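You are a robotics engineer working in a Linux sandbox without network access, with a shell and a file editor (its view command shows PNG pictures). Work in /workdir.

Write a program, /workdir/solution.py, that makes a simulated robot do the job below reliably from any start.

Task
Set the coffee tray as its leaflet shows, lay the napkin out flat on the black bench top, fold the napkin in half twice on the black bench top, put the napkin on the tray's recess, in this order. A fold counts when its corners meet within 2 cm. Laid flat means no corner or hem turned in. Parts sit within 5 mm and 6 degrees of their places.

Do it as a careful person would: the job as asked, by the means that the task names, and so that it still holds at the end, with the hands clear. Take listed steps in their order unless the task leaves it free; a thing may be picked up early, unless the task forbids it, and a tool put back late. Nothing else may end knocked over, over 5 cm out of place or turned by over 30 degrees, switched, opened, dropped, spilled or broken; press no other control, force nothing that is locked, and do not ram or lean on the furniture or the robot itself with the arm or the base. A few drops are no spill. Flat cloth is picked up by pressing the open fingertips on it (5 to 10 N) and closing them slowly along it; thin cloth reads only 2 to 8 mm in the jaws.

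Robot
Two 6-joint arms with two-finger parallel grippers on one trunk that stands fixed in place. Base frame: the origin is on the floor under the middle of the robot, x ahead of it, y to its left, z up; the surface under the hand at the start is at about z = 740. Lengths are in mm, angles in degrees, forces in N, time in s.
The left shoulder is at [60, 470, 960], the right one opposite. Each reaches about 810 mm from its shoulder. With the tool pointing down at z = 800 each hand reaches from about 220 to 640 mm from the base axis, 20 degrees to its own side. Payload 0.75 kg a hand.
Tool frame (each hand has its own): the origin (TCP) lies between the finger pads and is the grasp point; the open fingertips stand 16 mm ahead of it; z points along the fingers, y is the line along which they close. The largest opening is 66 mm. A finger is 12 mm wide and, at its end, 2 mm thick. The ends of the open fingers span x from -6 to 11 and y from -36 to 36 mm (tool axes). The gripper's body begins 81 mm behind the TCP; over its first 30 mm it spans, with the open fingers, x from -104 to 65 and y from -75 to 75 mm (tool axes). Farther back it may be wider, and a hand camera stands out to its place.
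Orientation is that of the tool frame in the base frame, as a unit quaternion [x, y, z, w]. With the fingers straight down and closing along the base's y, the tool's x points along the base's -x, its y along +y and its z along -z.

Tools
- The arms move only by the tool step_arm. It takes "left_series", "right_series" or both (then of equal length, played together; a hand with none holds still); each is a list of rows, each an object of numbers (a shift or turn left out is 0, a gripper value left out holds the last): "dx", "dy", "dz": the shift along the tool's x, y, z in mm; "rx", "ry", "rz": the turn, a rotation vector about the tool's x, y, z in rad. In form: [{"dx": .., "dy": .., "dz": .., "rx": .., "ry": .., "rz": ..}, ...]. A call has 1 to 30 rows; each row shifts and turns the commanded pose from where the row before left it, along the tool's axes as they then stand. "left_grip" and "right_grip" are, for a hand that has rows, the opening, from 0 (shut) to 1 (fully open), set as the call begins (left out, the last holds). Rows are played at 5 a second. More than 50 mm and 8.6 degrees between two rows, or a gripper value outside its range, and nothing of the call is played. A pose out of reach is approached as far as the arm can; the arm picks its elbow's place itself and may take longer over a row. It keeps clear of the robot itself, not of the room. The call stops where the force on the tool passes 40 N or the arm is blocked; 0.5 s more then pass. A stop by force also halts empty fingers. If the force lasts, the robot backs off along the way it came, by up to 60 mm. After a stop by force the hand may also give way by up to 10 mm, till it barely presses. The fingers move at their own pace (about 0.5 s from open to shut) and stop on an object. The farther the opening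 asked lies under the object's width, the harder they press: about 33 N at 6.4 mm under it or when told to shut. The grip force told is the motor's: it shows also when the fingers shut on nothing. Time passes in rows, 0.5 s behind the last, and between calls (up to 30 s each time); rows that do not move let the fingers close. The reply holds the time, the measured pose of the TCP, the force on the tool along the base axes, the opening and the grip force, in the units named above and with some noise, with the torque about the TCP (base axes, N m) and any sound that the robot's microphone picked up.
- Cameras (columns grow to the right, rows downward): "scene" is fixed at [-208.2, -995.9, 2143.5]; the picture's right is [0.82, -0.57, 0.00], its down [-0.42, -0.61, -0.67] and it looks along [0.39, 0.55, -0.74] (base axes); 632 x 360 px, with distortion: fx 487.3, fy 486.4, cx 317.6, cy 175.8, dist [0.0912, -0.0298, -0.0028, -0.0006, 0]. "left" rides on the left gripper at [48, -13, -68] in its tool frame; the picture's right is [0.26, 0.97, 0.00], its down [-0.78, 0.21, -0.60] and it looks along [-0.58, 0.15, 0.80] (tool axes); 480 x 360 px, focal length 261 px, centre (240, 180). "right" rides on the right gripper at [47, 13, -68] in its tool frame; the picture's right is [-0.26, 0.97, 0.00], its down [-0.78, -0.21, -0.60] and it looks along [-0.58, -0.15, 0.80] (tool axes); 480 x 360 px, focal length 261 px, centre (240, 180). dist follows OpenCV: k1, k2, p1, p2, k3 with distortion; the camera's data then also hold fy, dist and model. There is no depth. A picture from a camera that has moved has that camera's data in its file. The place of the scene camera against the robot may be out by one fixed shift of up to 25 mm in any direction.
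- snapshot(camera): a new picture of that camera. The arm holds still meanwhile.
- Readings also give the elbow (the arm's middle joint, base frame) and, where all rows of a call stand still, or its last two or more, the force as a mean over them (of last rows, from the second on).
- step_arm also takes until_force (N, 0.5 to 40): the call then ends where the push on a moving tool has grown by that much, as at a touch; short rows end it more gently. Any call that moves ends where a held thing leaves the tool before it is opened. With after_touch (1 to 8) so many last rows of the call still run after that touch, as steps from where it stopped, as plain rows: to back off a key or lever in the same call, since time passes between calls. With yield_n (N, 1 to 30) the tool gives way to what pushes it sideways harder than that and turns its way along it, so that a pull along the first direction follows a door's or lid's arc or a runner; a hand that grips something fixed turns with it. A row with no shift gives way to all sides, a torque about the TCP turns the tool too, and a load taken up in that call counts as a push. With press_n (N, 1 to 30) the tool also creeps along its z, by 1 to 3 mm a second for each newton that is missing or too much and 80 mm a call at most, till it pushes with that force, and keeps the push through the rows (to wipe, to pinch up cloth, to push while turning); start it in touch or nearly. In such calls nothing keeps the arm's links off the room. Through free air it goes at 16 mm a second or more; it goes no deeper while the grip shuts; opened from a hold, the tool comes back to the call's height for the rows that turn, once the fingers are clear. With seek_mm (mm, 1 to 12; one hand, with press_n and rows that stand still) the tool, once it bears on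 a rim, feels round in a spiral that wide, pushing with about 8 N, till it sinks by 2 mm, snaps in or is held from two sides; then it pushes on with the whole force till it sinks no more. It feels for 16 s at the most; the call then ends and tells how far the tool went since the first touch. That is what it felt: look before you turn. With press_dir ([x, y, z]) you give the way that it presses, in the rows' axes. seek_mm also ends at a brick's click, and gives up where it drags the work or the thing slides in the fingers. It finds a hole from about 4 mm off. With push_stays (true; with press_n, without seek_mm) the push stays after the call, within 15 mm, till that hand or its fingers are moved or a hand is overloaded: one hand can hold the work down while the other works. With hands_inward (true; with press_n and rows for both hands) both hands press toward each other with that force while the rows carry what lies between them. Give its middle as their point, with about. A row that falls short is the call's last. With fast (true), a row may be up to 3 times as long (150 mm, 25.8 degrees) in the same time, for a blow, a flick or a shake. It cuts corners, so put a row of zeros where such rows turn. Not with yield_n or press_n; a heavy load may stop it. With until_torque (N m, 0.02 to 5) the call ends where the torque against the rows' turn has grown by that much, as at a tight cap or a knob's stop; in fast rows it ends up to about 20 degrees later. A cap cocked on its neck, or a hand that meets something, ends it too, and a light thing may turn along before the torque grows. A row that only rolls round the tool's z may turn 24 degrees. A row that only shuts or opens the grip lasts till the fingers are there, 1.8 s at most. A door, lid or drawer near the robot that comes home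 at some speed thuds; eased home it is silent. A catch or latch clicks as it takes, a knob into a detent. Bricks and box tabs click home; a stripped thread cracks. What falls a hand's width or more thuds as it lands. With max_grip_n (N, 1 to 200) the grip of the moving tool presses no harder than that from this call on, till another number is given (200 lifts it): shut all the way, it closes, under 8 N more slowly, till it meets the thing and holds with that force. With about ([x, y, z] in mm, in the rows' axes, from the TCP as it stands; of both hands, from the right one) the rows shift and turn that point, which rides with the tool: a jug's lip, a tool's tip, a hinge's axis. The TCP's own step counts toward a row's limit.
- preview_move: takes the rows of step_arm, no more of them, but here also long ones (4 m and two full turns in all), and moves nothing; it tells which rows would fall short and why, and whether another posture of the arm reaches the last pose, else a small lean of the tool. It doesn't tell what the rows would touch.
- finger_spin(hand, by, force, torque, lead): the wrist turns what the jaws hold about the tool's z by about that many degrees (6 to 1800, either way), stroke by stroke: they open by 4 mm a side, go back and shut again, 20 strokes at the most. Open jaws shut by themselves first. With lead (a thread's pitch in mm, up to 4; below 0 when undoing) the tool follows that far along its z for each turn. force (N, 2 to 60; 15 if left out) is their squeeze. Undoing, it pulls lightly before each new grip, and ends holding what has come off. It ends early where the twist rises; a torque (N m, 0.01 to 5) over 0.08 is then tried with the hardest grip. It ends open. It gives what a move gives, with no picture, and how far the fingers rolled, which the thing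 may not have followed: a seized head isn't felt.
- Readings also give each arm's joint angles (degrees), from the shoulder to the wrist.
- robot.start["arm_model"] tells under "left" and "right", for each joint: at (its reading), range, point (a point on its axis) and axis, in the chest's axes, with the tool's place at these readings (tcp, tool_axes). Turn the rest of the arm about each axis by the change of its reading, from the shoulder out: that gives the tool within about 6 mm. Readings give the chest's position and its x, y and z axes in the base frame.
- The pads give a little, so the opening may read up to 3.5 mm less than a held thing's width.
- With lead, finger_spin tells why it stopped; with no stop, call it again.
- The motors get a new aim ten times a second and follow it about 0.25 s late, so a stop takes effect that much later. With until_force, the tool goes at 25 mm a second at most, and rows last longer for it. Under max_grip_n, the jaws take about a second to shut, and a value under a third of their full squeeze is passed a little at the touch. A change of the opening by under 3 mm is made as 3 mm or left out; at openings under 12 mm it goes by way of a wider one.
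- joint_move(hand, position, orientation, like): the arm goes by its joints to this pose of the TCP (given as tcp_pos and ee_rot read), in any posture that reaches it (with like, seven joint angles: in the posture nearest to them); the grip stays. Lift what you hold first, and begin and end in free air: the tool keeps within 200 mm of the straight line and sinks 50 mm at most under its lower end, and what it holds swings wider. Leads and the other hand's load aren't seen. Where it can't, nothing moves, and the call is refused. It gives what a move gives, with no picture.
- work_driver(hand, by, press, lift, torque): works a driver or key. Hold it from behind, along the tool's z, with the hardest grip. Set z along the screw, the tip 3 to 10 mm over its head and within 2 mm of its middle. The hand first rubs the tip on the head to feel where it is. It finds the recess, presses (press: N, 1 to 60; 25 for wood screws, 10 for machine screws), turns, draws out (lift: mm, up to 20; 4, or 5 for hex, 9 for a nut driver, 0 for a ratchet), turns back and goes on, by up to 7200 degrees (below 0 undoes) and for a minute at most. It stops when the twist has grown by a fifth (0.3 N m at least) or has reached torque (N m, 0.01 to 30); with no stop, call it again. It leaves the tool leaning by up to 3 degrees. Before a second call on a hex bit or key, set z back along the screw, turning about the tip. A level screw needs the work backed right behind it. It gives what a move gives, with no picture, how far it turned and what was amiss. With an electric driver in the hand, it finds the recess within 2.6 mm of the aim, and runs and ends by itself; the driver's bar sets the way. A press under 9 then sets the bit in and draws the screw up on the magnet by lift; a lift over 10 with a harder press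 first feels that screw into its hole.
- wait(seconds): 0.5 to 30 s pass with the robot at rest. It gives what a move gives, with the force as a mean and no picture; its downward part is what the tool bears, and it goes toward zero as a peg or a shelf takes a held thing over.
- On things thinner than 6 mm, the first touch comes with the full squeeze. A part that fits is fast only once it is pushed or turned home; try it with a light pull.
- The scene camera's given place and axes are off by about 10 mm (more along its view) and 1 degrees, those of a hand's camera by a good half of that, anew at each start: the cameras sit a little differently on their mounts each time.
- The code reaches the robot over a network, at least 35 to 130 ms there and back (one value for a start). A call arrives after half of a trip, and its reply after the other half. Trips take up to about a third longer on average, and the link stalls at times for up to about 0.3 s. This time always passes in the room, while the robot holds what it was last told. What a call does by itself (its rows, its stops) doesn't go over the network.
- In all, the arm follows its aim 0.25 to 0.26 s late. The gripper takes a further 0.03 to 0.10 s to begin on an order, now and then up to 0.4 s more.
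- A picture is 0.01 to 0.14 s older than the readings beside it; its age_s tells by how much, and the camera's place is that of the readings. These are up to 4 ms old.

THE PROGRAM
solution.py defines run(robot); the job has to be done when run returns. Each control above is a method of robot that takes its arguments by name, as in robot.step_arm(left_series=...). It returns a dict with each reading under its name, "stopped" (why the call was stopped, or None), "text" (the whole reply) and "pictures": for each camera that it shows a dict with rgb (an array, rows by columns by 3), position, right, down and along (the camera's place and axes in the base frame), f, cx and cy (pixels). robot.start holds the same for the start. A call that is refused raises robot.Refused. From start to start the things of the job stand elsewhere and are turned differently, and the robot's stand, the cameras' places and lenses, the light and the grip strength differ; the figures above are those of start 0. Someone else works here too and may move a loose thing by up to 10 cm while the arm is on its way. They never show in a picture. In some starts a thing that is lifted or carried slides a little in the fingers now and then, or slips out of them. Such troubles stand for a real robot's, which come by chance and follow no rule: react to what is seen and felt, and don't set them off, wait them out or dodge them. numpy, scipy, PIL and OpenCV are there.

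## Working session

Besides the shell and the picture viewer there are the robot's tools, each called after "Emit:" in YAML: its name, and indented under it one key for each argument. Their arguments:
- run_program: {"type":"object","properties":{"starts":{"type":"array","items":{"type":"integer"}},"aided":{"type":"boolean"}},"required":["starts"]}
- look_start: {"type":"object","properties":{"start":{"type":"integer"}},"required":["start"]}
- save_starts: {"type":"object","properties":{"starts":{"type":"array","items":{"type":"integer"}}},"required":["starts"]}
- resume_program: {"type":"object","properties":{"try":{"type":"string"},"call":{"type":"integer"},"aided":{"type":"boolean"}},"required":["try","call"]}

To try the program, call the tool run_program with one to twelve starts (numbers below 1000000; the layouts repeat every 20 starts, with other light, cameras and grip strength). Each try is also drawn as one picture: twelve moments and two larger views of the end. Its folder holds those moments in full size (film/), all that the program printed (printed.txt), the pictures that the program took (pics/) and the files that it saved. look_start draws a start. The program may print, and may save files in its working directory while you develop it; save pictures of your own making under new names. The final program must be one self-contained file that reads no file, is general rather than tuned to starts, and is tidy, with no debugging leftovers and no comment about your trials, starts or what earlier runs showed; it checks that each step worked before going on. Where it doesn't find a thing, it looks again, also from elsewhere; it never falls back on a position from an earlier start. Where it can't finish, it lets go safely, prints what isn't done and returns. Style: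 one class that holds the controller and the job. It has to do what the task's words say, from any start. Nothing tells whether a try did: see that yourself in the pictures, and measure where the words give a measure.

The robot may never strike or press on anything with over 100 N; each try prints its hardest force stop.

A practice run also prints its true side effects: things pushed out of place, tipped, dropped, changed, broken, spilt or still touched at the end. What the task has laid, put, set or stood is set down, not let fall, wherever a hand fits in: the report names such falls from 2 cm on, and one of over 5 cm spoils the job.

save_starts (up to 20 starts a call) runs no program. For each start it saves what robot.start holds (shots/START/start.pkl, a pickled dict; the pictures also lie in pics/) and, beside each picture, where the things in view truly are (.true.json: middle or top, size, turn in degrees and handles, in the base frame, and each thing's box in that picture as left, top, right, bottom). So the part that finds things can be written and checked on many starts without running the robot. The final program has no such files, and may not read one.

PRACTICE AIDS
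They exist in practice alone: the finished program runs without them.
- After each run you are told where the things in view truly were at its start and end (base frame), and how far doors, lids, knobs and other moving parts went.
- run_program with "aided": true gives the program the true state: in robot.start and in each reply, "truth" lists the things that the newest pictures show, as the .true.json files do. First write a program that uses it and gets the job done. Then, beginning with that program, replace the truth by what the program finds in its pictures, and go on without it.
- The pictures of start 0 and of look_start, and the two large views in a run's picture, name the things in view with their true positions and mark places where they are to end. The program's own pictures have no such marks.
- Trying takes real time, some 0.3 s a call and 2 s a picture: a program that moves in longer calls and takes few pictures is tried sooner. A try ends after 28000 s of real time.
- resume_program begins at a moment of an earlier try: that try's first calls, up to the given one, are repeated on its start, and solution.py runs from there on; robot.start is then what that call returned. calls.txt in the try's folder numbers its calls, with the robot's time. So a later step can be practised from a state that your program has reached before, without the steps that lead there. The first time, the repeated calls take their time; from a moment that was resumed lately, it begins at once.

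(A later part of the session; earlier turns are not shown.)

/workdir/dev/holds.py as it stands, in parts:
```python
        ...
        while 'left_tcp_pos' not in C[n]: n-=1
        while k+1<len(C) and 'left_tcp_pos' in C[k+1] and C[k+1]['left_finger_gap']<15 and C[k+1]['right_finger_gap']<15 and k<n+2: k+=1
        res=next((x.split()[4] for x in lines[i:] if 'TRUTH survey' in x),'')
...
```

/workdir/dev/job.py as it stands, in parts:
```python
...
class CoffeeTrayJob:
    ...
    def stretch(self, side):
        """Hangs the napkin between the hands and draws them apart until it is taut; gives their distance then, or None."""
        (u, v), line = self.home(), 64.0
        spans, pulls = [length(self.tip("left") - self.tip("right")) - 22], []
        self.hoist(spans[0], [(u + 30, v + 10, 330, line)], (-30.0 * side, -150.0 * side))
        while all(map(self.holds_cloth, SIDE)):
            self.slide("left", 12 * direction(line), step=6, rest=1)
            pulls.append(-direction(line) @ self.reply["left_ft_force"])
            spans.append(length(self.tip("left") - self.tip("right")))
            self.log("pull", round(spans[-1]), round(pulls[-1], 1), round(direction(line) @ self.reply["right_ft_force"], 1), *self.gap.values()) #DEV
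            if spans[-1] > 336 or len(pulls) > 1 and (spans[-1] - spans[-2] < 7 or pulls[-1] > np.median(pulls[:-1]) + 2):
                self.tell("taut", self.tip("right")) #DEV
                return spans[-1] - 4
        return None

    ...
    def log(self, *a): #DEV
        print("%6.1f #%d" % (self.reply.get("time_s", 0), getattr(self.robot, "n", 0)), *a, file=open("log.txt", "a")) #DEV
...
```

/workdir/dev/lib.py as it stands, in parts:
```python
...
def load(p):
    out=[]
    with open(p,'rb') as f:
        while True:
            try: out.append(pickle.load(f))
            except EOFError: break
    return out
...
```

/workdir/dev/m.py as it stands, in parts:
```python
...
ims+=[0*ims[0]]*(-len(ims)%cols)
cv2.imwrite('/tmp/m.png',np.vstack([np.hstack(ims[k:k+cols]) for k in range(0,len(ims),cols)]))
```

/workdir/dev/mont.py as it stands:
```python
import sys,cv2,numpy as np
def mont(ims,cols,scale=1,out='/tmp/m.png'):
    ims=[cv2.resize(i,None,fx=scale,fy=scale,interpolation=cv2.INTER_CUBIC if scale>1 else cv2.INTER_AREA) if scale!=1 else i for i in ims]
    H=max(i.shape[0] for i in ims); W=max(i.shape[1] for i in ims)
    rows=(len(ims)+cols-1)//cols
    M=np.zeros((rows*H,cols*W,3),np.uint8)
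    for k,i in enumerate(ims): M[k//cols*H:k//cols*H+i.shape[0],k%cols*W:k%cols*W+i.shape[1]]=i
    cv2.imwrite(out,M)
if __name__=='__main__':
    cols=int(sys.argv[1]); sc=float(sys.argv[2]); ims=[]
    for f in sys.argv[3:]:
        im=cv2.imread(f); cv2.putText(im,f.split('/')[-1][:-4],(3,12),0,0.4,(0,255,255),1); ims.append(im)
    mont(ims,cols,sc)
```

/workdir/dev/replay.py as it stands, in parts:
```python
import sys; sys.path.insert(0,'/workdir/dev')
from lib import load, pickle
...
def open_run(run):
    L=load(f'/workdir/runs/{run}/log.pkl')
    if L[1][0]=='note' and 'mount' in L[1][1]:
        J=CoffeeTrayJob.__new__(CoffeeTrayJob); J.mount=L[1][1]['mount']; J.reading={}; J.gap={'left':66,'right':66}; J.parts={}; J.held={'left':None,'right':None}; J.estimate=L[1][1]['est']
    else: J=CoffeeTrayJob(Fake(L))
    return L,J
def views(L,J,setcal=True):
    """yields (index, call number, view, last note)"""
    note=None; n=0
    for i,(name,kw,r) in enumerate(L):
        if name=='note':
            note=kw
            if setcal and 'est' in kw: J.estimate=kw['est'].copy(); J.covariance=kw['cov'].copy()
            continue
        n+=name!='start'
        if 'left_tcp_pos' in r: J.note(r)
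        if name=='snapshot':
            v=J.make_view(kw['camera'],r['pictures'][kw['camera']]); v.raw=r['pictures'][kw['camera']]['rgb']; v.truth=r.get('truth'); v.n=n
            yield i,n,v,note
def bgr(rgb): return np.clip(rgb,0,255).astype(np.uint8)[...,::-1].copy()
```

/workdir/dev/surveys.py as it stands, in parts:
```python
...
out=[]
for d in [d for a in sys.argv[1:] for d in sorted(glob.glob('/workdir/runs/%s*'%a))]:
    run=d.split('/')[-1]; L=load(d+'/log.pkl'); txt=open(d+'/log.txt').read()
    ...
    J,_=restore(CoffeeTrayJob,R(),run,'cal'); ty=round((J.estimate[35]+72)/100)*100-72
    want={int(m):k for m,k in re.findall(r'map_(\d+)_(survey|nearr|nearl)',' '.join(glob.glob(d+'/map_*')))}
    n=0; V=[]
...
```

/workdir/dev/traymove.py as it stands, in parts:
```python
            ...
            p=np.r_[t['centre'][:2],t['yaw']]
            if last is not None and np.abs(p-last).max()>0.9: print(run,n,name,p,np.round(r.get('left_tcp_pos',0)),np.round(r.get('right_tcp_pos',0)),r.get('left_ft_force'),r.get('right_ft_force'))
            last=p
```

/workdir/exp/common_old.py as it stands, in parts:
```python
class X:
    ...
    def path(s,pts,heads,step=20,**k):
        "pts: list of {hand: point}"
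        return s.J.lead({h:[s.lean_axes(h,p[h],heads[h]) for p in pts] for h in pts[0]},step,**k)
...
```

```bash
cd /workdir; cat > dev/pinches.py <<'E'
import sys,glob,re,numpy as np
rows=[]
for a in sys.argv[1:]:
  for d in sorted(glob.glob('/workdir/runs/%s_*'%a)):
    L=open(d+'/log.txt').read().split('\n'); prev=''
    for k,l in enumerate(L):
        m=re.search(r'#(\d+) (press|firm) (\w+) ([-\d.]+) \[(.*?)\] \[(.*?)\] (\S+) (\S+) (\S+)',l)
        if not m:
            if re.search(' kite | corner |VERDICT|OFF',l): prev=re.sub(r'^ *[\d.]+ #\d+ ','',l)
            continue
        v=dict(n=int(m[1]),hand=m[3],gap=float(m[4]),off=np.array(m[5].split(),float),F=np.array(m[6].split(','),float),inw=m[7],head=m[8],tilt=m[9])
        if m[2]=='press': p=v
        else: rows.append((d.split('/')[-1],p,v,prev))
for hand in('left','right'):
  print(hand)
  for d,p,v,prev in rows:
    if v['hand']==hand: print(d[2:3]+d[9:].rjust(3),'%3d g%2d -> %.1f'%(v['n'],p['gap'],v['gap']),'z %.1f %.1f'%(p['off'][2],v['off'][2]),'F %4.1f %4.1f'%(p['F'][2],v['F'][2]),'d',(v['off']-p['off'])[:2].round(1),v['head'],'t'+v['tilt'],re.sub(r'\s+',' ',prev)[:34].replace('corner '+hand,''))
E
python3 dev/pinches.py 093 | head -110
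```

```text
left
3  0  17 g37 -> 4.4 z 1.6 2.0 F 12.3 10.9 d [3.4 1.6] -65 t0 kite [268. 71.]
3  0  59 g38 -> 0.0 z 2.0 2.0 F 14.4 11.1 d [-0.2 -0.4] -87 t0  [172. 216.] 97 [79, 75
3  0  70 g42 -> 1.4 z 1.8 1.9 F 11.0 11.9 d [-0.3 -0.9] -83 t0  [165. 213.] 111 [63, 7
3  0 196 g36 -> 3.7 z 2.0 2.0 F 11.0 11.8 d [ 0.5 -1.3] -35 t0  [ 1. 297.] 90 [204, 25
3  0 359 g36 -> 6.1 z 2.2 2.0 F 14.1 15.3 d [ 0.2 -1.8] -47 t0  [ 56. 321.] 106 [107, 
3  0 387 g56 -> 8.8 z 2.0 2.0 F 14.9 16.5 d [0.8 0.9] 2 t0 VERDICT True
3  1  14 g37 -> 7.7 z 3.2 3.1 F 13.5 13.0 d [6.4 6.5] -41 t0 kite [164. 113.]
3  1  52 g38 -> 3.8 z 2.1 2.4 F 14.6 12.1 d [-0.7 -1.2] -63 t0  [135. 157.] 82 [140, 2
3  1  80 g37 -> 8.0 z 2.0 2.2 F 13.8 11.5 d [2.  1.3] -75 t0 kite [165. 192.]
3  1 117 g38 -> 6.3 z 2.6 2.5 F 11.6 11.4 d [-2.6 -4.9] -31 t0  [122. 139.] 132 [79, 4
3  1 148 g37 -> 7.3 z 3.6 4.4 F 10.5 11.7 d [2.8 0.6] -94 t0 kite [159. 260.]
3  1 187 g38 -> 2.1 z 1.8 1.5 F 11.0 11.8 d [-3.7 -3.4] -71 t0  [172. 203.] 96 [110, 1
3  1 267 g36 -> 2.4 z 1.2 1.2 F 11.3  9.9 d [-0.6 -1.3] -43 t0  [ 6. 327.] 90 [122, 23
3 13  14 g38 -> 2.3 z 2.4 2.4 F 13.7 13.2 d [3.5 2.5] -55 t0 kite [156. 129.]
3 13  53 g39 -> 2.5 z 2.2 2.4 F 12.7 10.9 d [0.9 0.4] 43 t0  [380. 172.] 91 [186, 8
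3 13  82 g38 -> 3.6 z 3.0 2.7 F 14.2 13.1 d [ 0.3 -1. ] -61 t0 kite [192. 113.]
3 13 125 g38 -> 2.3 z 3.4 3.2 F 13.8 13.5 d [-2.1 -5.1] -57 t6  [349. 14.] 97 [73, 51]
3 13 157 g37 -> 1.7 z 2.2 2.4 F 10.7 10.4 d [0.6 0.2] -72 t0 kite [194. 104.]
3 13 194 g38 -> 2.2 z 2.3 2.6 F 12.8  9.2 d [1.6 0.6] -57 t0  [110. 190.] 87 [109, 1
3  2  15 g37 -> 2.9 z 3.2 3.3 F 13.7 12.1 d [ 2.1 -0.8] -113 t0 kite [104. 138.]
3  2  54 g38 -> 7.8 z 3.3 3.4 F 13.8 10.5 d [4.5 3.2] -41 t0  [ 52. 207.] 87 [5, 5] 
3  2  93 g37 -> 2.7 z 3.2 3.4 F 16.0 13.7 d [2.4 1.8] -70 t0 kite [215. 383.]
3  2 136 g38 -> 1.9 z 2.8 2.8 F 10.5 10.1 d [0.9 0.2] -85 t0  [195. 188.] 92 [114, 1
3  3  14 g38 -> 8.2 z 4.2 4.0 F 10.1  7.9 d [1.9 0.1] -8 t0 kite [185. 181.]
3  3  53 g38 -> 2.1 z 1.6 1.6 F 11.5  9.5 d [ 0.6 -0.9] -51 t0  [ 50. 210.] 96 [181, 1
3  3 107 g36 -> 3.6 z 1.6 1.7 F 15.2  8.6 d [-1.5 -2.6] -42 t0  [ -3. 364.] 97 [166, 2
3  3 224 g36 -> 3.9 z 1.6 1.8 F 10.7 11.7 d [-1.4 -2.5] -41 t0  [ 29. 320.] 101 [239, 
3  3 299 g36 -> 0.0 z 1.7 1.6 F 11.8  7.5 d [ 1.6 -2.8] -44 t0  [ 40. 339.] 100 [176, 
3  3 311 g40 -> 0.9 z 1.7 1.7 F 10.9  8.2 d [-0.7 -1.4] -41 t0  [ 38. 330.] 102 [232, 
3  3 323 g43 -> 0.0 z 1.5 1.4 F 16.1 14.7 d [ 0. -1.] -41 t0  [ 28. 331.] 107 [83, 1
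3  3 426 g35 -> 0.0 z 1.6 1.7 F 13.1 11.7 d [ 1.4 -0.1] -32 t0  [ 10. 295.] 107 [223, 
3  3 438 g40 -> 0.0 z 1.6 1.6 F 11.9 11.0 d [ 0.1 -0.5] -35 t0  [ 13. 292.] 102 [183, 
3  3 450 g44 -> 0.0 z 1.4 1.9 F 14.1 11.8 d [-0.2 -1.6] -28 t0  [ 5. 286.] 111 [220, 5
3  4  16 g37 -> 0.0 z 2.9 2.9 F 11.1 11.5 d [4.  5.4] -16 t0 kite [200. 76.]
3  4  25 g38 -> 4.5 z 4.5 4.7 F  9.6 10.2 d [1.3 1.3] 21 t0 kite [261. 171.]
3  4  65 g38 -> 2.1 z 3.7 3.4 F 10.4  9.5 d [0.6 1.3] -72 t0  [183. 140.] 110 [130, 
3  4  99 g38 -> 6.3 z 2.3 2.5 F 15.6 15.7 d [1.3 3. ] 19 t0 kite [214. 269.]
3  4 135 g38 -> 1.8 z 2.2 2.1 F 13.3 10.0 d [-0.2 -2. ] -51 t0  [ 51. 204.] 93 [139, 2
3  5  14 g38 -> 7.4 z 5.3 5.7 F  9.2  9.5 d [0.8 0.9] 23 t0 kite [190. 182.]
3  5  51 g39 -> 7.1 z 2.9 2.9 F 15.1 13.0 d [ 0.  -0.5] -68 t0  [105. 268.] 122 [49, 2
3  5 114 g36 -> 5.5 z 2.5 2.5 F 16.2 14.4 d [-1.7 -3.9] -31 t0  [ 12. 310.] 87 [300, 2
3  5 174 g36 -> 1.0 z 2.4 2.5 F 15.4 11.7 d [-0.5 -2.9] -29 t0  [ 18. 289.] 88 [283, 2
3  5 218 g36 -> 2.0 z 2.6 2.6 F 12.7  9.4 d [-0.6 -3.2] -28 t0  [ 18. 297.] 84 [284, 1
3  5 247 g55 -> 8.5 z 3.0 3.6 F 13.8 16.1 d [2.6 1.1] -5 t0 VERDICT True
3  7  15 g37 -> 5.0 z 5.1 5.0 F  9.2  9.3 d [-0.2 -0.5] -95 t27 kite [237. 43.]
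3  7  55 g38 -> 1.7 z 1.9 1.8 F 13.8 13.1 d [-0.2 -1.3] -50 t0  [108. 251.] 100 [145, 
3  7  84 g37 -> 3.6 z 1.7 1.9 F 10.9  8.6 d [ 1.3 -1.6] 12 t0 kite [ 46. 248.]
3  7 125 g38 -> 4.6 z 1.9 1.7 F 12.7 11.8 d [-0.5 -0.7] -89 t0  [197. 229.] 87 [100, 1
right
3  0 187 g36 -> 2.0 z 2.9 2.7 F 12.6 13.2 d [1.1 0.2] 50 t9  [38. 25.] 91 [233, 30
3  0 350 g35 -> 2.0 z 3.9 3.9 F 14.0 12.0 d [1.4 0.5] 37 t18  [46. 51.] 98 [84, 300
3  1 245 g35 -> 0.0 z 3.0 2.9 F 11.7 12.1 d [1.2 0.1] 50 t15  [18. 51.] 72 [64, 300
3  1 256 g39 -> 1.8 z 2.5 2.7 F 15.1 12.0 d [1.2 0.6] 49 t12  [17. 45.] 98 [142, 99
3  3  98 g35 -> 1.9 z 1.8 1.7 F 12.8 11.9 d [0.2 1.6] 49 t0  [ 9. 79.] 79 [164, 28
3  3 215 g35 -> 2.4 z 1.8 1.9 F  9.2 11.1 d [ 2.  -0.1] 40 t0  [25. 42.] 86 [127, 18
3  3 290 g36 -> 1.9 z 1.8 1.9 F 10.7 10.7 d [2.3 0.1] 42 t0  [37. 60.] 94 [117, 26
3  3 417 g36 -> 1.9 z 1.9 2.0 F  9.4  9.8 d [ 1.6 -0.4] 50 t0  [42. 24.] 93 [164, 26
3  5 105 g35 -> 2.1 z 1.9 2.3 F 14.4 12.8 d [-1.2  0.7] 52 t0  [60. 33.] 95 [173, 30
3  5 164 g35 -> 2.0 z 2.1 2.0 F 13.0 11.3 d [-1.7  4. ] 55 t0  [77. 8.] 82 [282, 300
3  5 208 g35 -> 2.2 z 1.9 2.2 F 11.8  9.4 d [-2.3  2. ] 59 t0  [84. 21.] 79 [122, 28
3  5 266 g39 -> 9.0 z 2.6 2.4 F 15.4 16.8 d [0.2 0.1] 0 t0 OFF [ 1. 218.]
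```

```bash
cd /workdir; cat > dev/c.sh <<'E'
#!/bin/bash
# c.sh RUN_startN from to
awk -v a=$2 -v b=$3 '{n=substr($2,2)+0; if(n>=a&&n<=b)print}' /workdir/runs/$1/log.txt | grep -v CHECKP | grep -vE "${4:-zzzz}" | sed -E 's/^ *[0-9.]+ //;s/, /,/g;s/np.float64//g;s/np.int64//g;s/([1-9][0-9]*\.[0-9])[0-9]*/\1/g;s/(\b0\.[0-9][0-9])[0-9]*/\1/g;s/\.0\b//g;s/ +/ /g' | cut -c1-150
E
chmod +x dev/c.sh; dev/c.sh 093_start5 224 290 "press|VERD"; echo; dev/c.sh 093_start0 365 401 "press|VERD"; echo;  dev/c.sh 093_start1 273 290
cat > /tmp/v.py <<'E'
import sys; sys.path.insert(0,'/workdir/dev')
from replay import *
ims=[]
for run,ns in (('093_start5',range(236,290)),('093_start0',range(377,398))):
    L,J=open_run(run)
    for i,n,v,note in views(L,J):
        if n in ns:
            im=bgr(v.raw)
            cv2.putText(im,f'{run[-1]} {n}',(2,12),0,.5,(0,255,255)); ims.append(im)
print(len(ims)); ims+=[0*ims[0]]*(-len(ims)%4)
cv2.imwrite('/tmp/m.png',np.vstack([np.hstack(ims[k:k+4]) for k in range(0,len(ims),4)]))
L,J=open_run('093_start5'); n=0
for name,kw,r in L:
    if name in('note','start'): continue
    n+=1
    if n in (114,115,116,174,175,176): print(n,r.get('left_finger_gap'),r.get('right_finger_gap'),r.get('left_ft_force'),r.get('right_ft_force'),r.get('left_tcp_pos'),r.get('right_tcp_pos'))
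E
python3 /tmp/v.py
```

```text
#224 TRUTH view [[77,368,1],[162,326,99],[139,60,132],[53,83,3]] 0.46 880
#224 lower [[74,370],[50,82]] 289
#226 TRUTH down [[76,369,1],[102,353,1],[51,80,20],[54,82,4]] 0.48 760
#239 TRUTH folded [[79,371,1],[91,359,2],[52,77,8],[56,79,3]] 0.5 754
#239 SHAPE [150. 304.] [7. 3. 2. 5.] fill 0.96 turn -5 true [7,17,282,285,293,295]
#247 firm left 8.5 [3.1 1.8 3.6] [-2,2.7,16.1] -5 -5 0
#247 TRUTH mid [[78,354,1],[90,341,2],[52,98,8],[57,100,3]] 0.45 764
#248 TRUTH hang [[67,341,53],[82,339,65],[60,307,60],[73,315,56]] 0.08 944
#255 TRUTH folded [[69,177,3],[83,169,4],[64,165,1],[77,172,2]] 0.25 762
#257 SHAPE [153. 160.] [6. 5. 2. 7.] fill 0.92 turn 0 true [7,9,13,15,16,20]
#258 OFF [ 1. 218.]
#266 firm right 9 [0.23 0.6 2.3] [1.5,1,16.8] 0 0 0
#274 TRUTH folded [[70,-15,15],[80,-36,12],[67,-22,9],[79,-18,10]] 0.26 768
#274 SHAPE [148. 155.] [ 7. 10. 5. 5.] fill 0.92 turn -1 true [10,11,13,18,19,23]
#274 OFF [-0. 27.]
#286 TRUTH folded [[67,-40,14],[77,-62,12],[64,-48,9],[76,-44,10]] 0.25 767
#286 SHAPE [148. 151.] [ 7. 13. 3. 3.] fill 0.93 turn -1 true [10,11,13,18,19,24]
#286 OFF [-3. 0.]
#286 RESULT done

#365 TRUTH view [[131,43,124],[145,301,143],[16,335,3],[24,47,3]] 0.51 883
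#365 lower [[19,333],[26,45]] 289
#367 TRUTH down [[16,61,19],[21,316,26],[9,335,1],[26,46,3]] 0.47 766
#380 TRUTH folded [[22,48,11],[10,331,11],[7,330,3],[39,36,2]] 0.5 755
#380 SHAPE [152. 309.] [ 9. 9. 9. 10.] fill 0.93 turn 2 true [9,23,283,283,296,297]
#387 firm left 8.8 [1.4 1.9 2. ] [0.1,1.7,16.5] 2 2 0
#387 TRUTH mid [[20,74,13],[11,309,11],[8,308,4],[37,55,3]] 0.43 772
#388 TRUTH hang [[70,297,57],[69,364,70],[102,385,3],[161,226,2]] 0.16 942
#395 TRUTH folded [[76,184,1],[64,170,20],[170,283,1],[157,130,2]] 0.3 781
#397 SHAPE [165. 245.] [ 3. 65. 57. 60.] fill 0.63 turn -4 true [26,97,103,137,154,156]
#401 TRUTH survey 0.28 [[76,184,1],[64,170,20],[170,283,1],[157,130,2]] 0.3 781
#401 RESULT budget

#273 TRUTH view [[64,70,4],[142,39,134],[155,309,115],[86,304,1]] 0.43 878
#273 lower [[68,329],[31,53]] 279
#275 TRUTH down [[56,76,0],[38,52,25],[76,324,2],[80,300,1]] 0.43 765
#288 TRUTH folded [[54,74,1],[32,40,5],[67,318,12],[75,296,1]] 0.46 758
#288 SHAPE [151. 306.] [27. 13. 12. 24.] fill 0.86 turn -9 true [26,41,223,245,260,280]
#288 VERDICT False
14
114 5.5 2.1 [-0.7, -3.2, 14.4] [1.0, 2.4, 11.9] [293.3, 232.3, 757.8] [328.8, 8.7, 758.4]
115 0.0 2.1 [-0.2, -0.8, 0.8] [2.5, 5.1, -0.2] [295.9, 234.1, 791.9] [329.7, 10.7, 791.3]
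116 36.0 2.1 [1.3, -1.6, -0.1] [3.9, 5.2, 0.4] [296.0, 233.9, 791.9] [329.7, 10.6, 791.2]
174 1.0 2.0 [-1.1, 1.2, 11.7] [-2.1, -1.3, 11.3] [302.6, 212.3, 757.8] [348.0, -9.2, 758.0]
175 0.0 2.0 [1.0, -1.4, -0.4] [3.4, 5.6, 0.6] [303.9, 214.1, 785.6] [349.2, -9.1, 788.4]
176 36.0 2.0 [1.7, -2.4, -0.6] [3.8, 5.7, -0.8] [303.9, 214.1, 785.6] [349.1, -9.2, 788.3]
```

View /tmp/m.png

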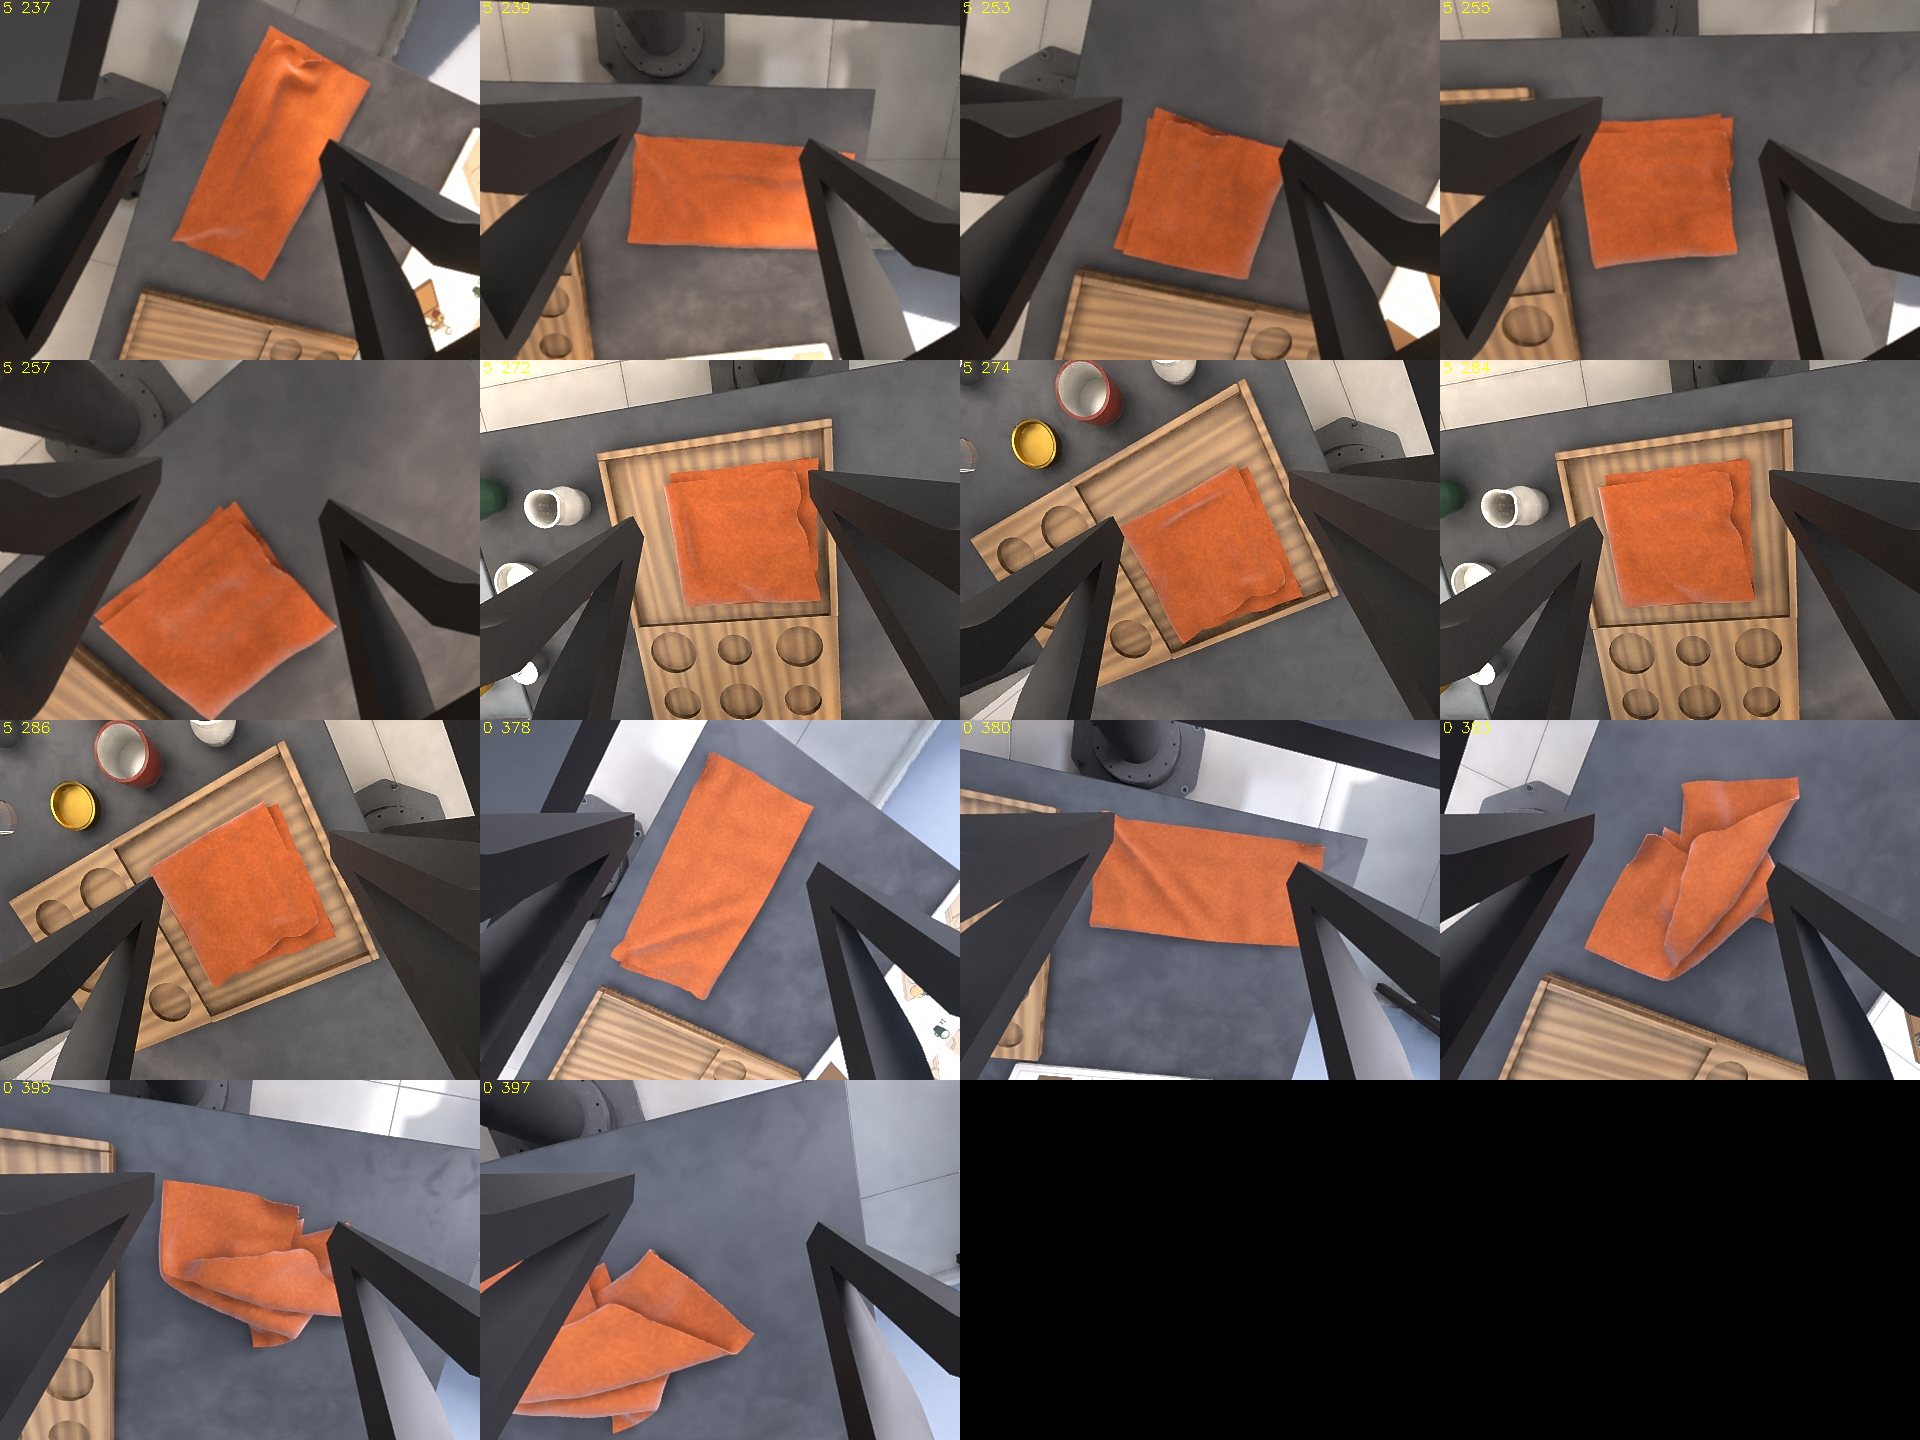

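```bash
cd /workdir; cat > /tmp/g.py <<'E'
import sys,glob; sys.path.insert(0,'/workdir/dev')
from lib import load
import numpy as np
for d in sorted(glob.glob('/workdir/runs/0[6-9]*')):
    try: txt=open(d+'/log.txt').read()
    except: continue
    if not any(k in txt for k in('TRUTH mid','TRUTH hang',' hang ')): continue
    L=load(d+'/log.pkl'); seq=[]; n=0
    for name,kw,r in L:
        if name in('note','start'): continue
        n+=1
        if 'left_finger_gap' not in r: continue
        t=[t for t in r.get('truth') or [] if t['name']=='napkin']
        seq.append((n,kw.get('max_grip_n'),r['left_finger_gap'],r['left_tcp_pos'][2],t[0] if t else None))
    for i,s in enumerate(seq):
        if s[1]==7 and seq[i-1][2]>20 and s[2]<20 and s[4] and 0.3<seq[i-1][4]['lies_open']<.56 if seq[i-1][4] else False:
            C=np.array(seq[i-1][4]['own_corners']); g=sorted(np.linalg.norm(C[a]-C[b]) for a in range(4) for b in range(a))
            if g[1]>45: continue
            print(d.split('/')[-1],s[0],'gap0 %.0f'%seq[i-1][2],[(round(q[2],1),round(q[3]-757)) for q in seq[i:i+5]], [np.array(q[4]['own_corners'])[:,2].astype(int)-740 for q in seq[i+2:i+4] if q[4]])
E
python3 /tmp/g.py
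```

```text
085_start7 10 gap0 56 [(16.6, 2), (6.7, 2), (6.7, 2), (6.7, 2), (3.1, 187)] [array([ 1,  1, 10,  7]), array([ 1,  1, 10,  7])]
086_start7 10 gap0 66 [(3.1, 2), (3.1, 2), (2.9, 2), (2.9, 2), (2.2, 186)] [array([ 1,  1, 11, 11]), array([ 1,  1, 11, 11])]
087_start7 11 gap0 36 [(2.4, 2), (2.4, 2), (2.4, 5), (30.2, 6), (30.2, 44)] [array([1, 1, 9, 5]), array([1, 1, 9, 6])]
087_start7 25 gap0 40 [(2.2, 2), (1.7, 2), (1.7, 2), (1.7, 2), (1.7, 186)] [array([1, 1, 9, 5]), array([1, 1, 9, 5])]
088_start0 358 gap0 56 [(11.9, 0), (3.7, 0), (2.0, 189), (2.4, 9), (36.4, 8)] [array([68, 51, 78, 77]), array([ 2, 10,  5, 12])]
093_start0 386 gap0 56 [(14.3, 0), (8.8, 0), (8.2, 187), (8.2, 8), (36.0, 8)] [array([57, 70,  3,  2]), array([ 1, 20,  1,  2])]
```

```bash
cd /workdir; cat > /tmp/g.py <<'E'
import sys,glob; sys.path.insert(0,'/workdir/dev')
from lib import load
import numpy as np
for d in sorted(glob.glob('/workdir/runs/0[4-9]*')):
    r0=int(d.split('/')[-1][:3])
    if not(60<=r0<=88 or r0==93 and d[-1]in'05'): continue
    try: L=load(d+'/log.pkl')
    except Exception: continue
    seq=[]; n=0; T=None
    for name,kw,r in L:
        if name=='note': continue
        n+=name!='start'
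        t=[t for t in r.get('truth') or [] if t['name']=='napkin']
        if t: T=np.array(t[0]['own_corners'])
        if 'left_finger_gap' not in r: continue
        seq.append((n,kw.get('max_grip_n'),r['left_finger_gap'],r['left_tcp_pos'][2],T,bool(t)))
    for i,s in enumerate(seq):
        if s[1] and s[1]<20 and seq[i-1][2]>20 and s[2]<25 and seq[i-1][4] is not None:
            C=seq[i-1][4]; g=sorted(np.linalg.norm(C[a]-C[b]) for a in range(4) for b in range(a))
            if g[1]>45 or g[2]<200: continue
            hi=[q for q in seq[i:i+9] if q[3]>900]
            mv=np.linalg.norm((seq[i+1][4]-C)[:,:2],axis=1).round().astype(int)
            print(d.split('/')[-1],s[0],'g%.0f'%seq[i-1][2],'f1 %d %d'%(g[0],g[1]),' '.join('%.1f@%d'%(q[2],q[3]-757) for q in seq[i:i+6] if q[2]<25),mv,[q[4][:,2].astype(int)-740 for q in hi[-1:]])
E
python3 /tmp/g.py
```

```text
060_start7 10 g50 f1 9 12 11.8@2 2.4@2 2.4@120 2.4@197 2.4@124 2.4@9 [18 19 17 12] [array([10,  1,  2, 10])]
061_start7 11 g43 f1 14 16 17.3@3 8.9@3 2.4@120 2.4@199 2.4@124 2.4@10 [12  6 40 20] [array([1, 6, 3, 1])]
062_start7 10 g66 f1 10 11 12.0@2 3.1@2 2.6@119 2.6@196 2.6@125 2.9@9 [31 28 22 23] [array([8, 1, 3, 8])]
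063_start7 22 g56 f1 5 12 16.8@2 2.6@2 2.4@118 2.4@199 2.4@11 [34 28 35 49] [array([1, 5, 6, 1])]
064_start7 24 g66 f1 5 12 12.5@2 8.4@2 2.4@118 2.4@198 2.4@13 [22 30 43 33] [array([1, 5, 6, 1])]
065_start7 23 g38 f1 9 13 3.1@10 1.9@10 1.7@130 1.7@89 1.7@13 1.7@11 [1 9 9 1] []
066_start7 27 g42 f1 14 26 8.4@3 1.9@3 1.9@199 1.9@12 [ 9  8 21 25] [array([ 1, 11,  1,  4])]
067_start7 27 g60 f1 10 13 12.2@2 7.4@2 2.6@199 2.6@12 [27 28 37 27] [array([1, 7, 6, 1])]
068_start7 27 g56 f1 8 11 11.8@2 8.2@2 7.9@199 7.7@11 [25 26 33 28] [array([ 6,  1,  1, 13])]
069_start7 7 g44 f1 8 10 7.0@2 6.7@2 2.4@190 2.4@12 [23 22 24 22] [array([ 1, 10, 12,  1])]
070_start7 7 g44 f1 8 11 12.0@2 2.6@2 2.4@190 2.6@11 [16 19 19 15] [array([ 1,  8, 11,  1])]
071_start7 6 g44 f1 8 11 9.1@2 1.9@2 1.9@198 1.9@11 [15 16 20 13] [array([ 1, 10,  6,  2])]
072_start7 7 g66 f1 8 11 3.8@2 2.9@2 2.4@190 2.4@12 [34 34 34 35] [array([ 7, 24, 11,  1])]
079_start11 50 g44 f1 18 24 9.9@0 2.0@0 2.0@185 2.0@5 [16 24  4  1] [array([9, 7, 1, 1])]
080_start7 79 g44 f1 9 9 10.6@2 2.4@2 2.2@187 1.7@10 [ 7  4 25 16] [array([1, 1, 1, 0])]
081_start7 10 g44 f1 9 9 12.0@2 [3 3 8 5] []
081_start7 27 g44 f1 9 11 2.2@2 [ 6 11 11  7] []
081_start7 76 g44 f1 19 26 6.2@2 1.9@2 [3 3 9 2] []
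085_start7 10 g56 f1 9 9 16.6@2 6.7@2 6.7@2 6.7@2 3.1@186 3.1@187 [17 16 16 25] [array([55, 55, 61, 67])]
086_start7 10 g66 f1 8 9 3.1@2 3.1@2 2.9@2 2.9@2 2.2@186 2.2@186 [25 29 29 31] [array([60, 68, 74, 72])]
087_start7 11 g36 f1 9 9 2.4@2 2.4@2 2.4@4 [21 18 18 20] []
087_start7 25 g40 f1 8 8 2.2@2 1.7@2 1.7@2 1.7@2 1.7@185 1.7@186 [ 5  9 17 15] [array([ 1,  1, 56, 54])]
088_start0 358 g56 f1 17 22 11.9@0 3.7@0 2.0@189 2.4@9 [25 17 19 30] [array([ 2, 10,  3, 11])]
093_start0 386 g56 f1 8 22 14.3@0 8.8@0 8.2@187 8.2@7 [26 22 22 19] [array([ 1, 20,  1,  2])]
093_start5 246 g56 f1 6 17 20.0@1 8.5@1 2.5@188 2.5@13 [17 18 21 21] [array([3, 4, 1, 2])]
```

```bash
cd /workdir; cat > dev/cyc.py <<'E'
"cyc.py RUN : for every flatten cycle the survey before, the holds map and the survey after"
import sys,glob,re,cv2,numpy as np
rows=[]
for d in sorted([d for a in sys.argv[1:] for d in glob.glob('/workdir/runs/%s*'%a)],key=lambda d:int(d.split('start')[1])):
    M=sorted(glob.glob(d+'/map_*'),key=lambda m:(int(re.search(r'map_(\d+)',m)[1]),'holds' in m)); txt=open(d+'/log.txt').read()
    S=[m for m in M if 'survey' in m]; num=lambda m:int(re.search(r'map_(\d+)',m)[1])
    for h in [m for m in M if 'holds' in m]:
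        n=num(h); trio=[[m for m in S if num(m)<n][-1],h]+[m for m in S if num(m)>n][:1]; ims=[]
        for m in trio:
            im=cv2.imread(m); t=re.search(r'#%d TRUTH survey \S+ (\[\[.*?\]\])'%num(m),txt)
            if t:
                for k,c in enumerate(eval(t[1])): cv2.putText(im,str(k),(c[1]+90-5,c[0]+40+5),0,.6,(0,255,255) if c[2]<4 else (255,255,0),2)
            im=cv2.resize(im[10:470,50:510],None,fx=.52,fy=.52,interpolation=cv2.INTER_AREA); cv2.putText(im,d.split('start')[1]+' #%d'%num(m),(2,im.shape[0]-4),0,.4,(0,255,255)); ims.append(im)
        ims+=[0*ims[0]]*(3-len(ims)); rows.append(np.hstack(ims+[np.full((ims[0].shape[0],6,3),255,np.uint8)]))
rows+=[0*rows[0]]*(-len(rows)%2)
cv2.imwrite('/tmp/m.png',np.vstack([np.hstack(rows[k:k+2]) for k in range(0,len(rows),2)]))
E
python3 dev/cyc.py 093; stat -c '%y %n' runs/08[4-7]*/log.txt runs/08[4-7]*/calls.txt | cut -c12-19,36-
```

```text
08:53:53 runs/084_start7/log.txt
08:59:54 runs/085_start7/log.txt
09:03:12 runs/086_start7/log.txt
09:06:10 runs/087_start7/log.txt
00:00:00 runs/084_start7/calls.txt
00:00:00 runs/085_start7/calls.txt
00:00:00 runs/086_start7/calls.txt
00:00:00 runs/087_start7/calls.txt
```

View /tmp/m.png

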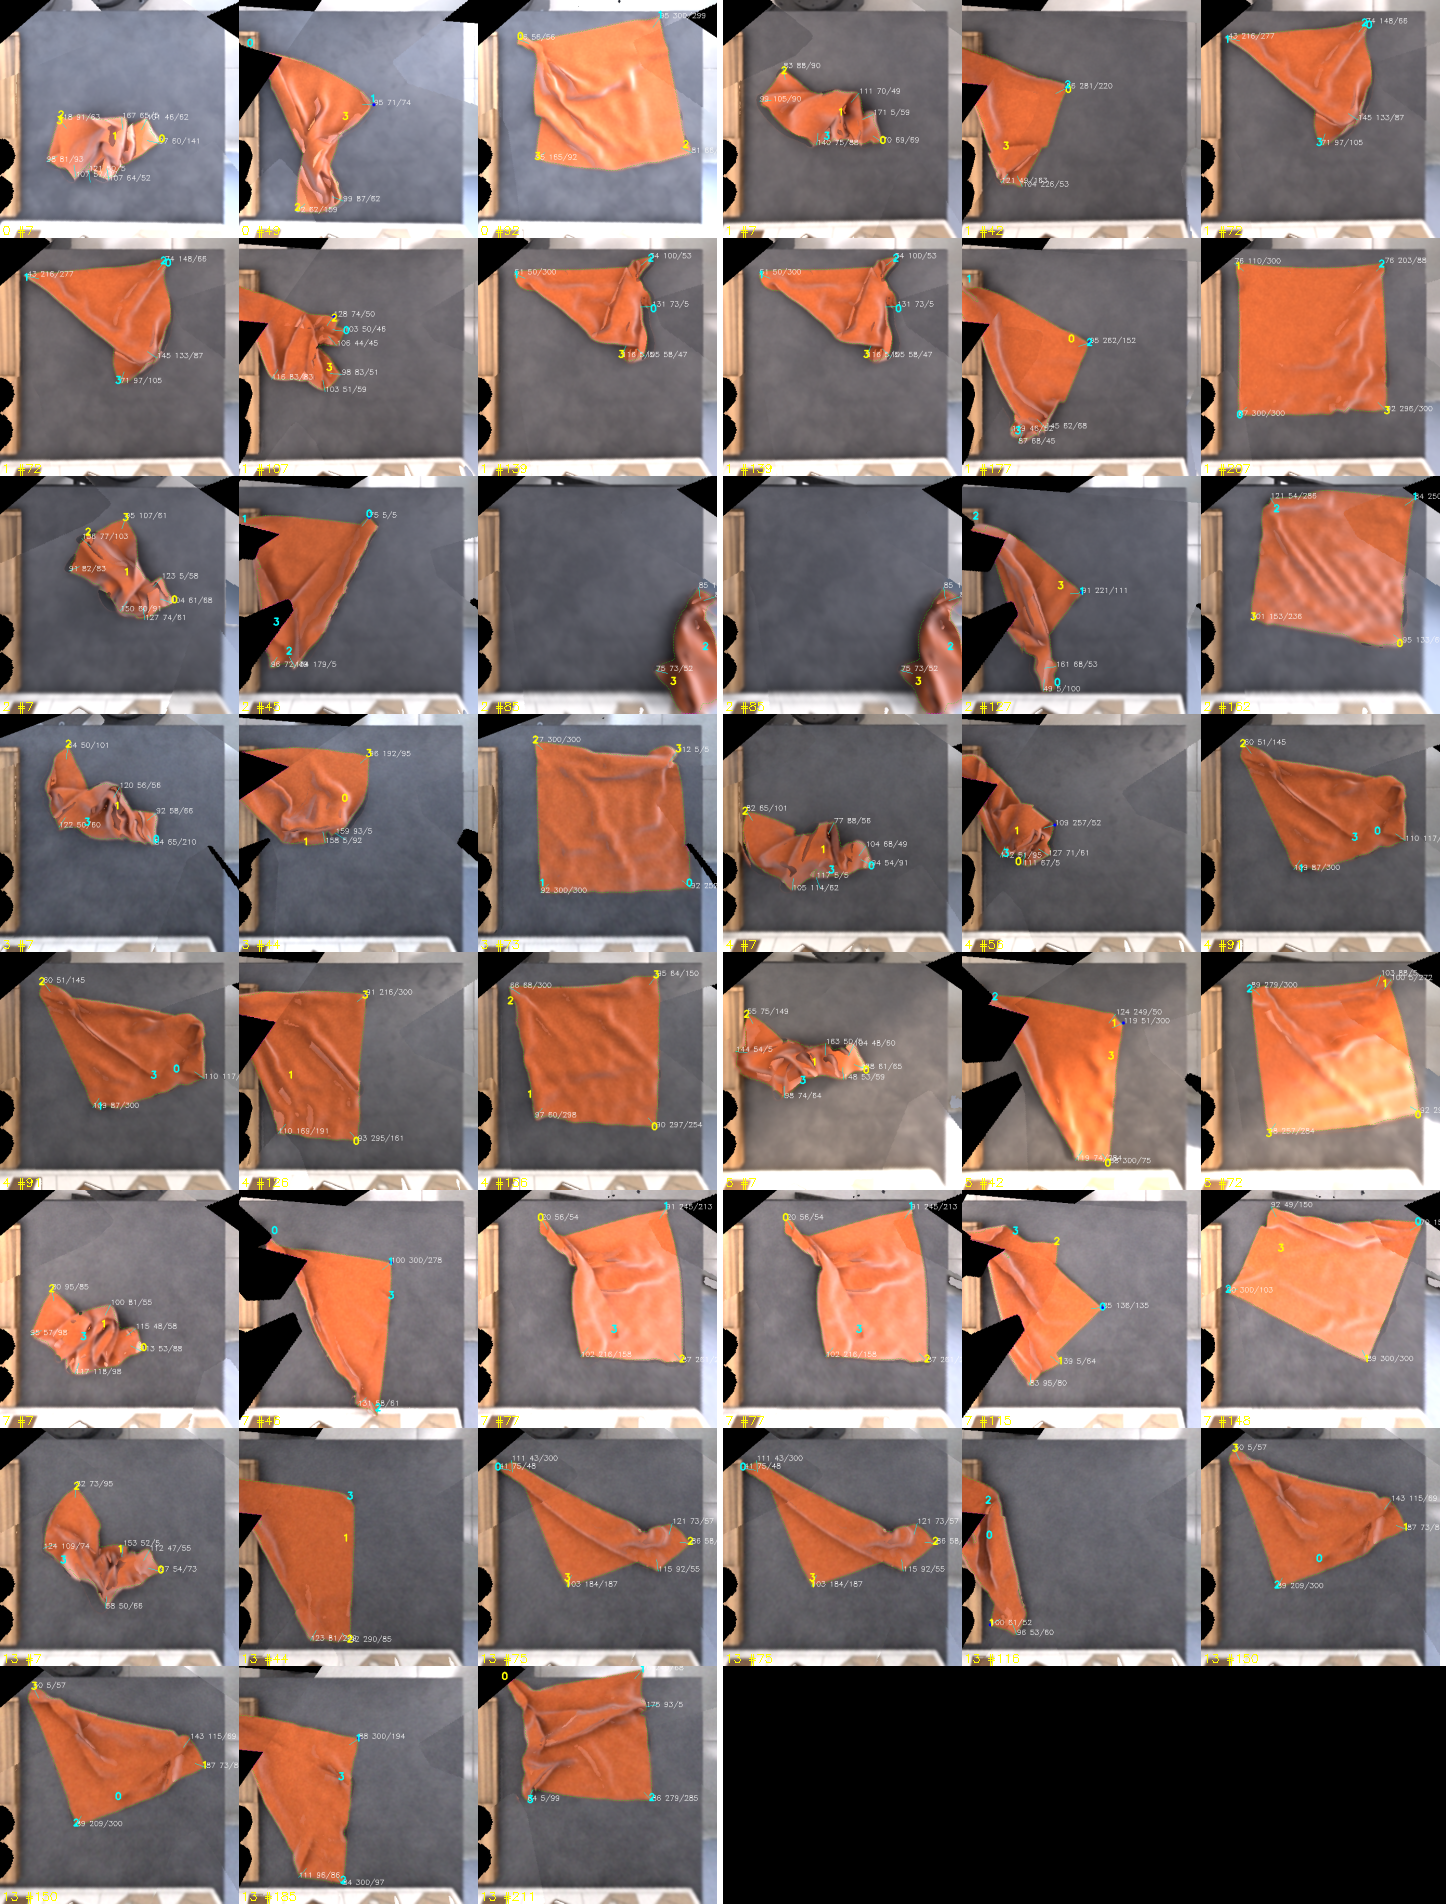

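```bash
cd /workdir; for s in 0 1 2 3 4 5 7 13; do echo -n "$s: "; grep -E "#[0-9]+ (pull|caught|LAY)" runs/093_start$s/log.txt | awk '{if($3=="pull")printf "%s(%s) ",$4,$5; else if($3=="caught")printf "\n   C%s ",$4; else printf "|%s g%s/%s| ",substr($4,1,1),$6,$7}'; echo; done | cut -c1-330; dev/c.sh 093_start2 54 86 pull; cat exp/t1.py | head -40
```

```text
0: 
   C1.4 253(0.4) 265(0.1) 277(1.4) 288(2.3) 300(2.0) 312(2.6) 323(3.3) 333(3.5) 342(3.5) |s g1.7/1.4| 221(0.5) 233(0.9) 241(3.0) |t g1.4/1.4| |t g2.0/1.7| 
1: 
   C1.0 247(1.5) 258(1.7) 268(1.7) 276(2.7) 283(3.6) |s g1.8/1.0| 198(1.3) 203(3.1) |t g2.4/1.0| 
   C1.8 184(1.9) 194(1.9) 202(2.1) 209(4.1) |s g3.1/1.4| 196(1.1) 208(0.1) 218(2.1) 222(4.4) |t g2.1/1.4| 
   C1.4 300(3.1) 312(4.1) 322(4.5) 333(4.9) 341(6.4) |s g2.1/1.4| 226(0.2) 239(0.5) 244(4.1) |t g2.1/1.4| 
2: 
   C1.9 204(1.3) 217(0.8) 228(1.2) 241(-0.1) 251(1.7) 259(2.3) 263(3.0) |s g2.4/2.0| 206(1.4) 217(2.3) 228(2.1) 242(0.4) 258(-0.0) 271(0.2) 284(-0.1) 298(0.9) 310(1.3) 322(1.5) 335(2.1) 348(2.0) |t g2.0/0.0| 
   C1.4 210(1.2) 221(1.5) 233(1.4) 246(0.6) 258(1.7) 270(0.0) 279(0.6) 288(2.1) 295(3.1) 300(3.9) |s g2.6/1.4| 203(1.1) 216(1.4) 229(1.0) 243(0.9) 254(0.3) 264(0.7) 271(1.9) |t g1.9/1.4| 
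3: 
   C1.6 174(4.2) 183(3.3) 190(4.2) |s g2.5/1.6| 234(1.0) 244(1.1) 249(3.6) |t g1.9/1.6| |t g1.9/1.9| |t g1.6/2.2| 
4: 
   C1.8 190(-0.1) 200(1.6) 208(1.3) 213(2.8) |s g3.5/1.4| 210(0.0) 222(-0.1) 234(1.0) 247(1.3) 259(1.6) 272(2.6) 283(2.3) 295(3.2) 307(3.4) 316(3.9) |t g2.1/1.4| 
   C2.1 231(0.4) 244(1.2) 257(1.3) 269(3.3) |s g1.8/2.1| 224(1.0) 233(1.3) 237(3.7) |t g1.8/2.1| 
5: 
   C1.7 273(0.0) 286(-0.5) 298(0.2) 309(0.1) 320(-0.2) 331(2.2) |s g2.2/1.7| 208(2.8) 217(3.0) 222(4.2) |t g2.1/1.7| 
7: 
   C1.7 266(0.5) 278(0.5) 288(1.1) 299(1.4) 310(2.0) 321(1.0) 330(3.0) 340(2.8) |s g2.2/1.7| 199(1.8) 210(2.6) 220(2.7) 227(4.2) |t g1.7/1.7| 
   C1.7 215(1.9) 229(0.7) 242(1.5) 255(1.2) 268(0.1) 277(1.2) 286(2.2) 293(3.4) |s g1.4/1.7| 237(2.4) 250(0.6) 263(-0.4) 274(1.2) 283(-0.0) 290(2.5) |t g2.2/1.4| 
13: 
   C0.8 277(2.4) 288(2.6) 300(2.5) 311(3.2) 323(4.0) 334(4.5) 344(5.4) |s g2.2/0.7| 351(5.6) |t g2.3/0.4| 
   C1.7 273(2.5) 283(3.1) 294(3.2) 304(4.0) 314(4.9) 323(5.5) |s g2.0/1.7| 276(2.5) 289(3.2) 300(3.0) 311(3.5) 322(4.4) 332(4.1) 341(6.3) |t g1.7/1.7| 
   C1.0 300(3.2) 310(4.0) 321(3.4) 331(4.8) 340(6.1) |s g1.3/1.0| 223(1.2) 231(3.6) |t g2.2/1.0| 
#54 firm left 7.8 [4.4 3.3 3.3] [1.4,0.3,10.5] -41 -41 0
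#59 STOPPED stopped in row 4 (right hand): the held thing left the tool; the commanded pose is now the measured one []
#68 TRUTH taut [[157,344,13],[124,324,-190],[171,264,-322],[199,268,-226]] 0.09 1084
#68 LAY toward 344 2 0
#70 TRUTH laid [[199,428,19],[338,429,7],[295,394,10],[365,333,1]] 0.19 784
#85 TRUTH survey 0.20 [[190,428,17],[341,433,0],[298,396,10],[365,334,1]] 0.19 787
#85 kite [215. 383.]
#85 TRUTH from [[-24,45,17],[126,50,0],[83,13,10],[150,-48,1]] 0.19 787
exec(open('/workdir/exp/common.py').read())
def run(robot):
    V=variant(); robot=Rec(robot); J,e=restore(CoffeeTrayJob,robot,'070_start7','f2',264); x=X(J,robot); J.log('VARIANT',V)
    d,gap,press,w,hz=map(float,V[:5])
    J.park('left'); o=J.outline_near('right',J.on_bench(120,110),330); S=J.square_of(o); J.log('square',[(p-J.on_bench(0,0))[:2].round().tolist() for p in S])
    a=unit(S[2]+S[3]-S[0]-S[1]); edge=(S[0]+S[1])/2; way=bearing(a)
    m=edge+d*a; J.pinch('right',m,way+w,gap,press); x.uv('mid')
    g=J.on_bench(136,-117-72+d,8)
    J.carry({'right':[(m+(hz*.6)*UP-10*a,way+w),(m+hz*UP-35*a,way+w),(g+70*direction(90)+(hz-8)*UP,90+w)]},rest=1); x.uv('over'); J.peek('o','right')
    J.carry({'right':[(g+15*direction(90)+20*UP,90+w),(g+10*UP,90+w)]},step=14,rest=2); x.uv('laid'); J.let_go('right')
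    J.look_down('right',J.on_bench(120,-117),300); J.peek('c','right'); spread4(x,'f3'); J.mark('f3')
```

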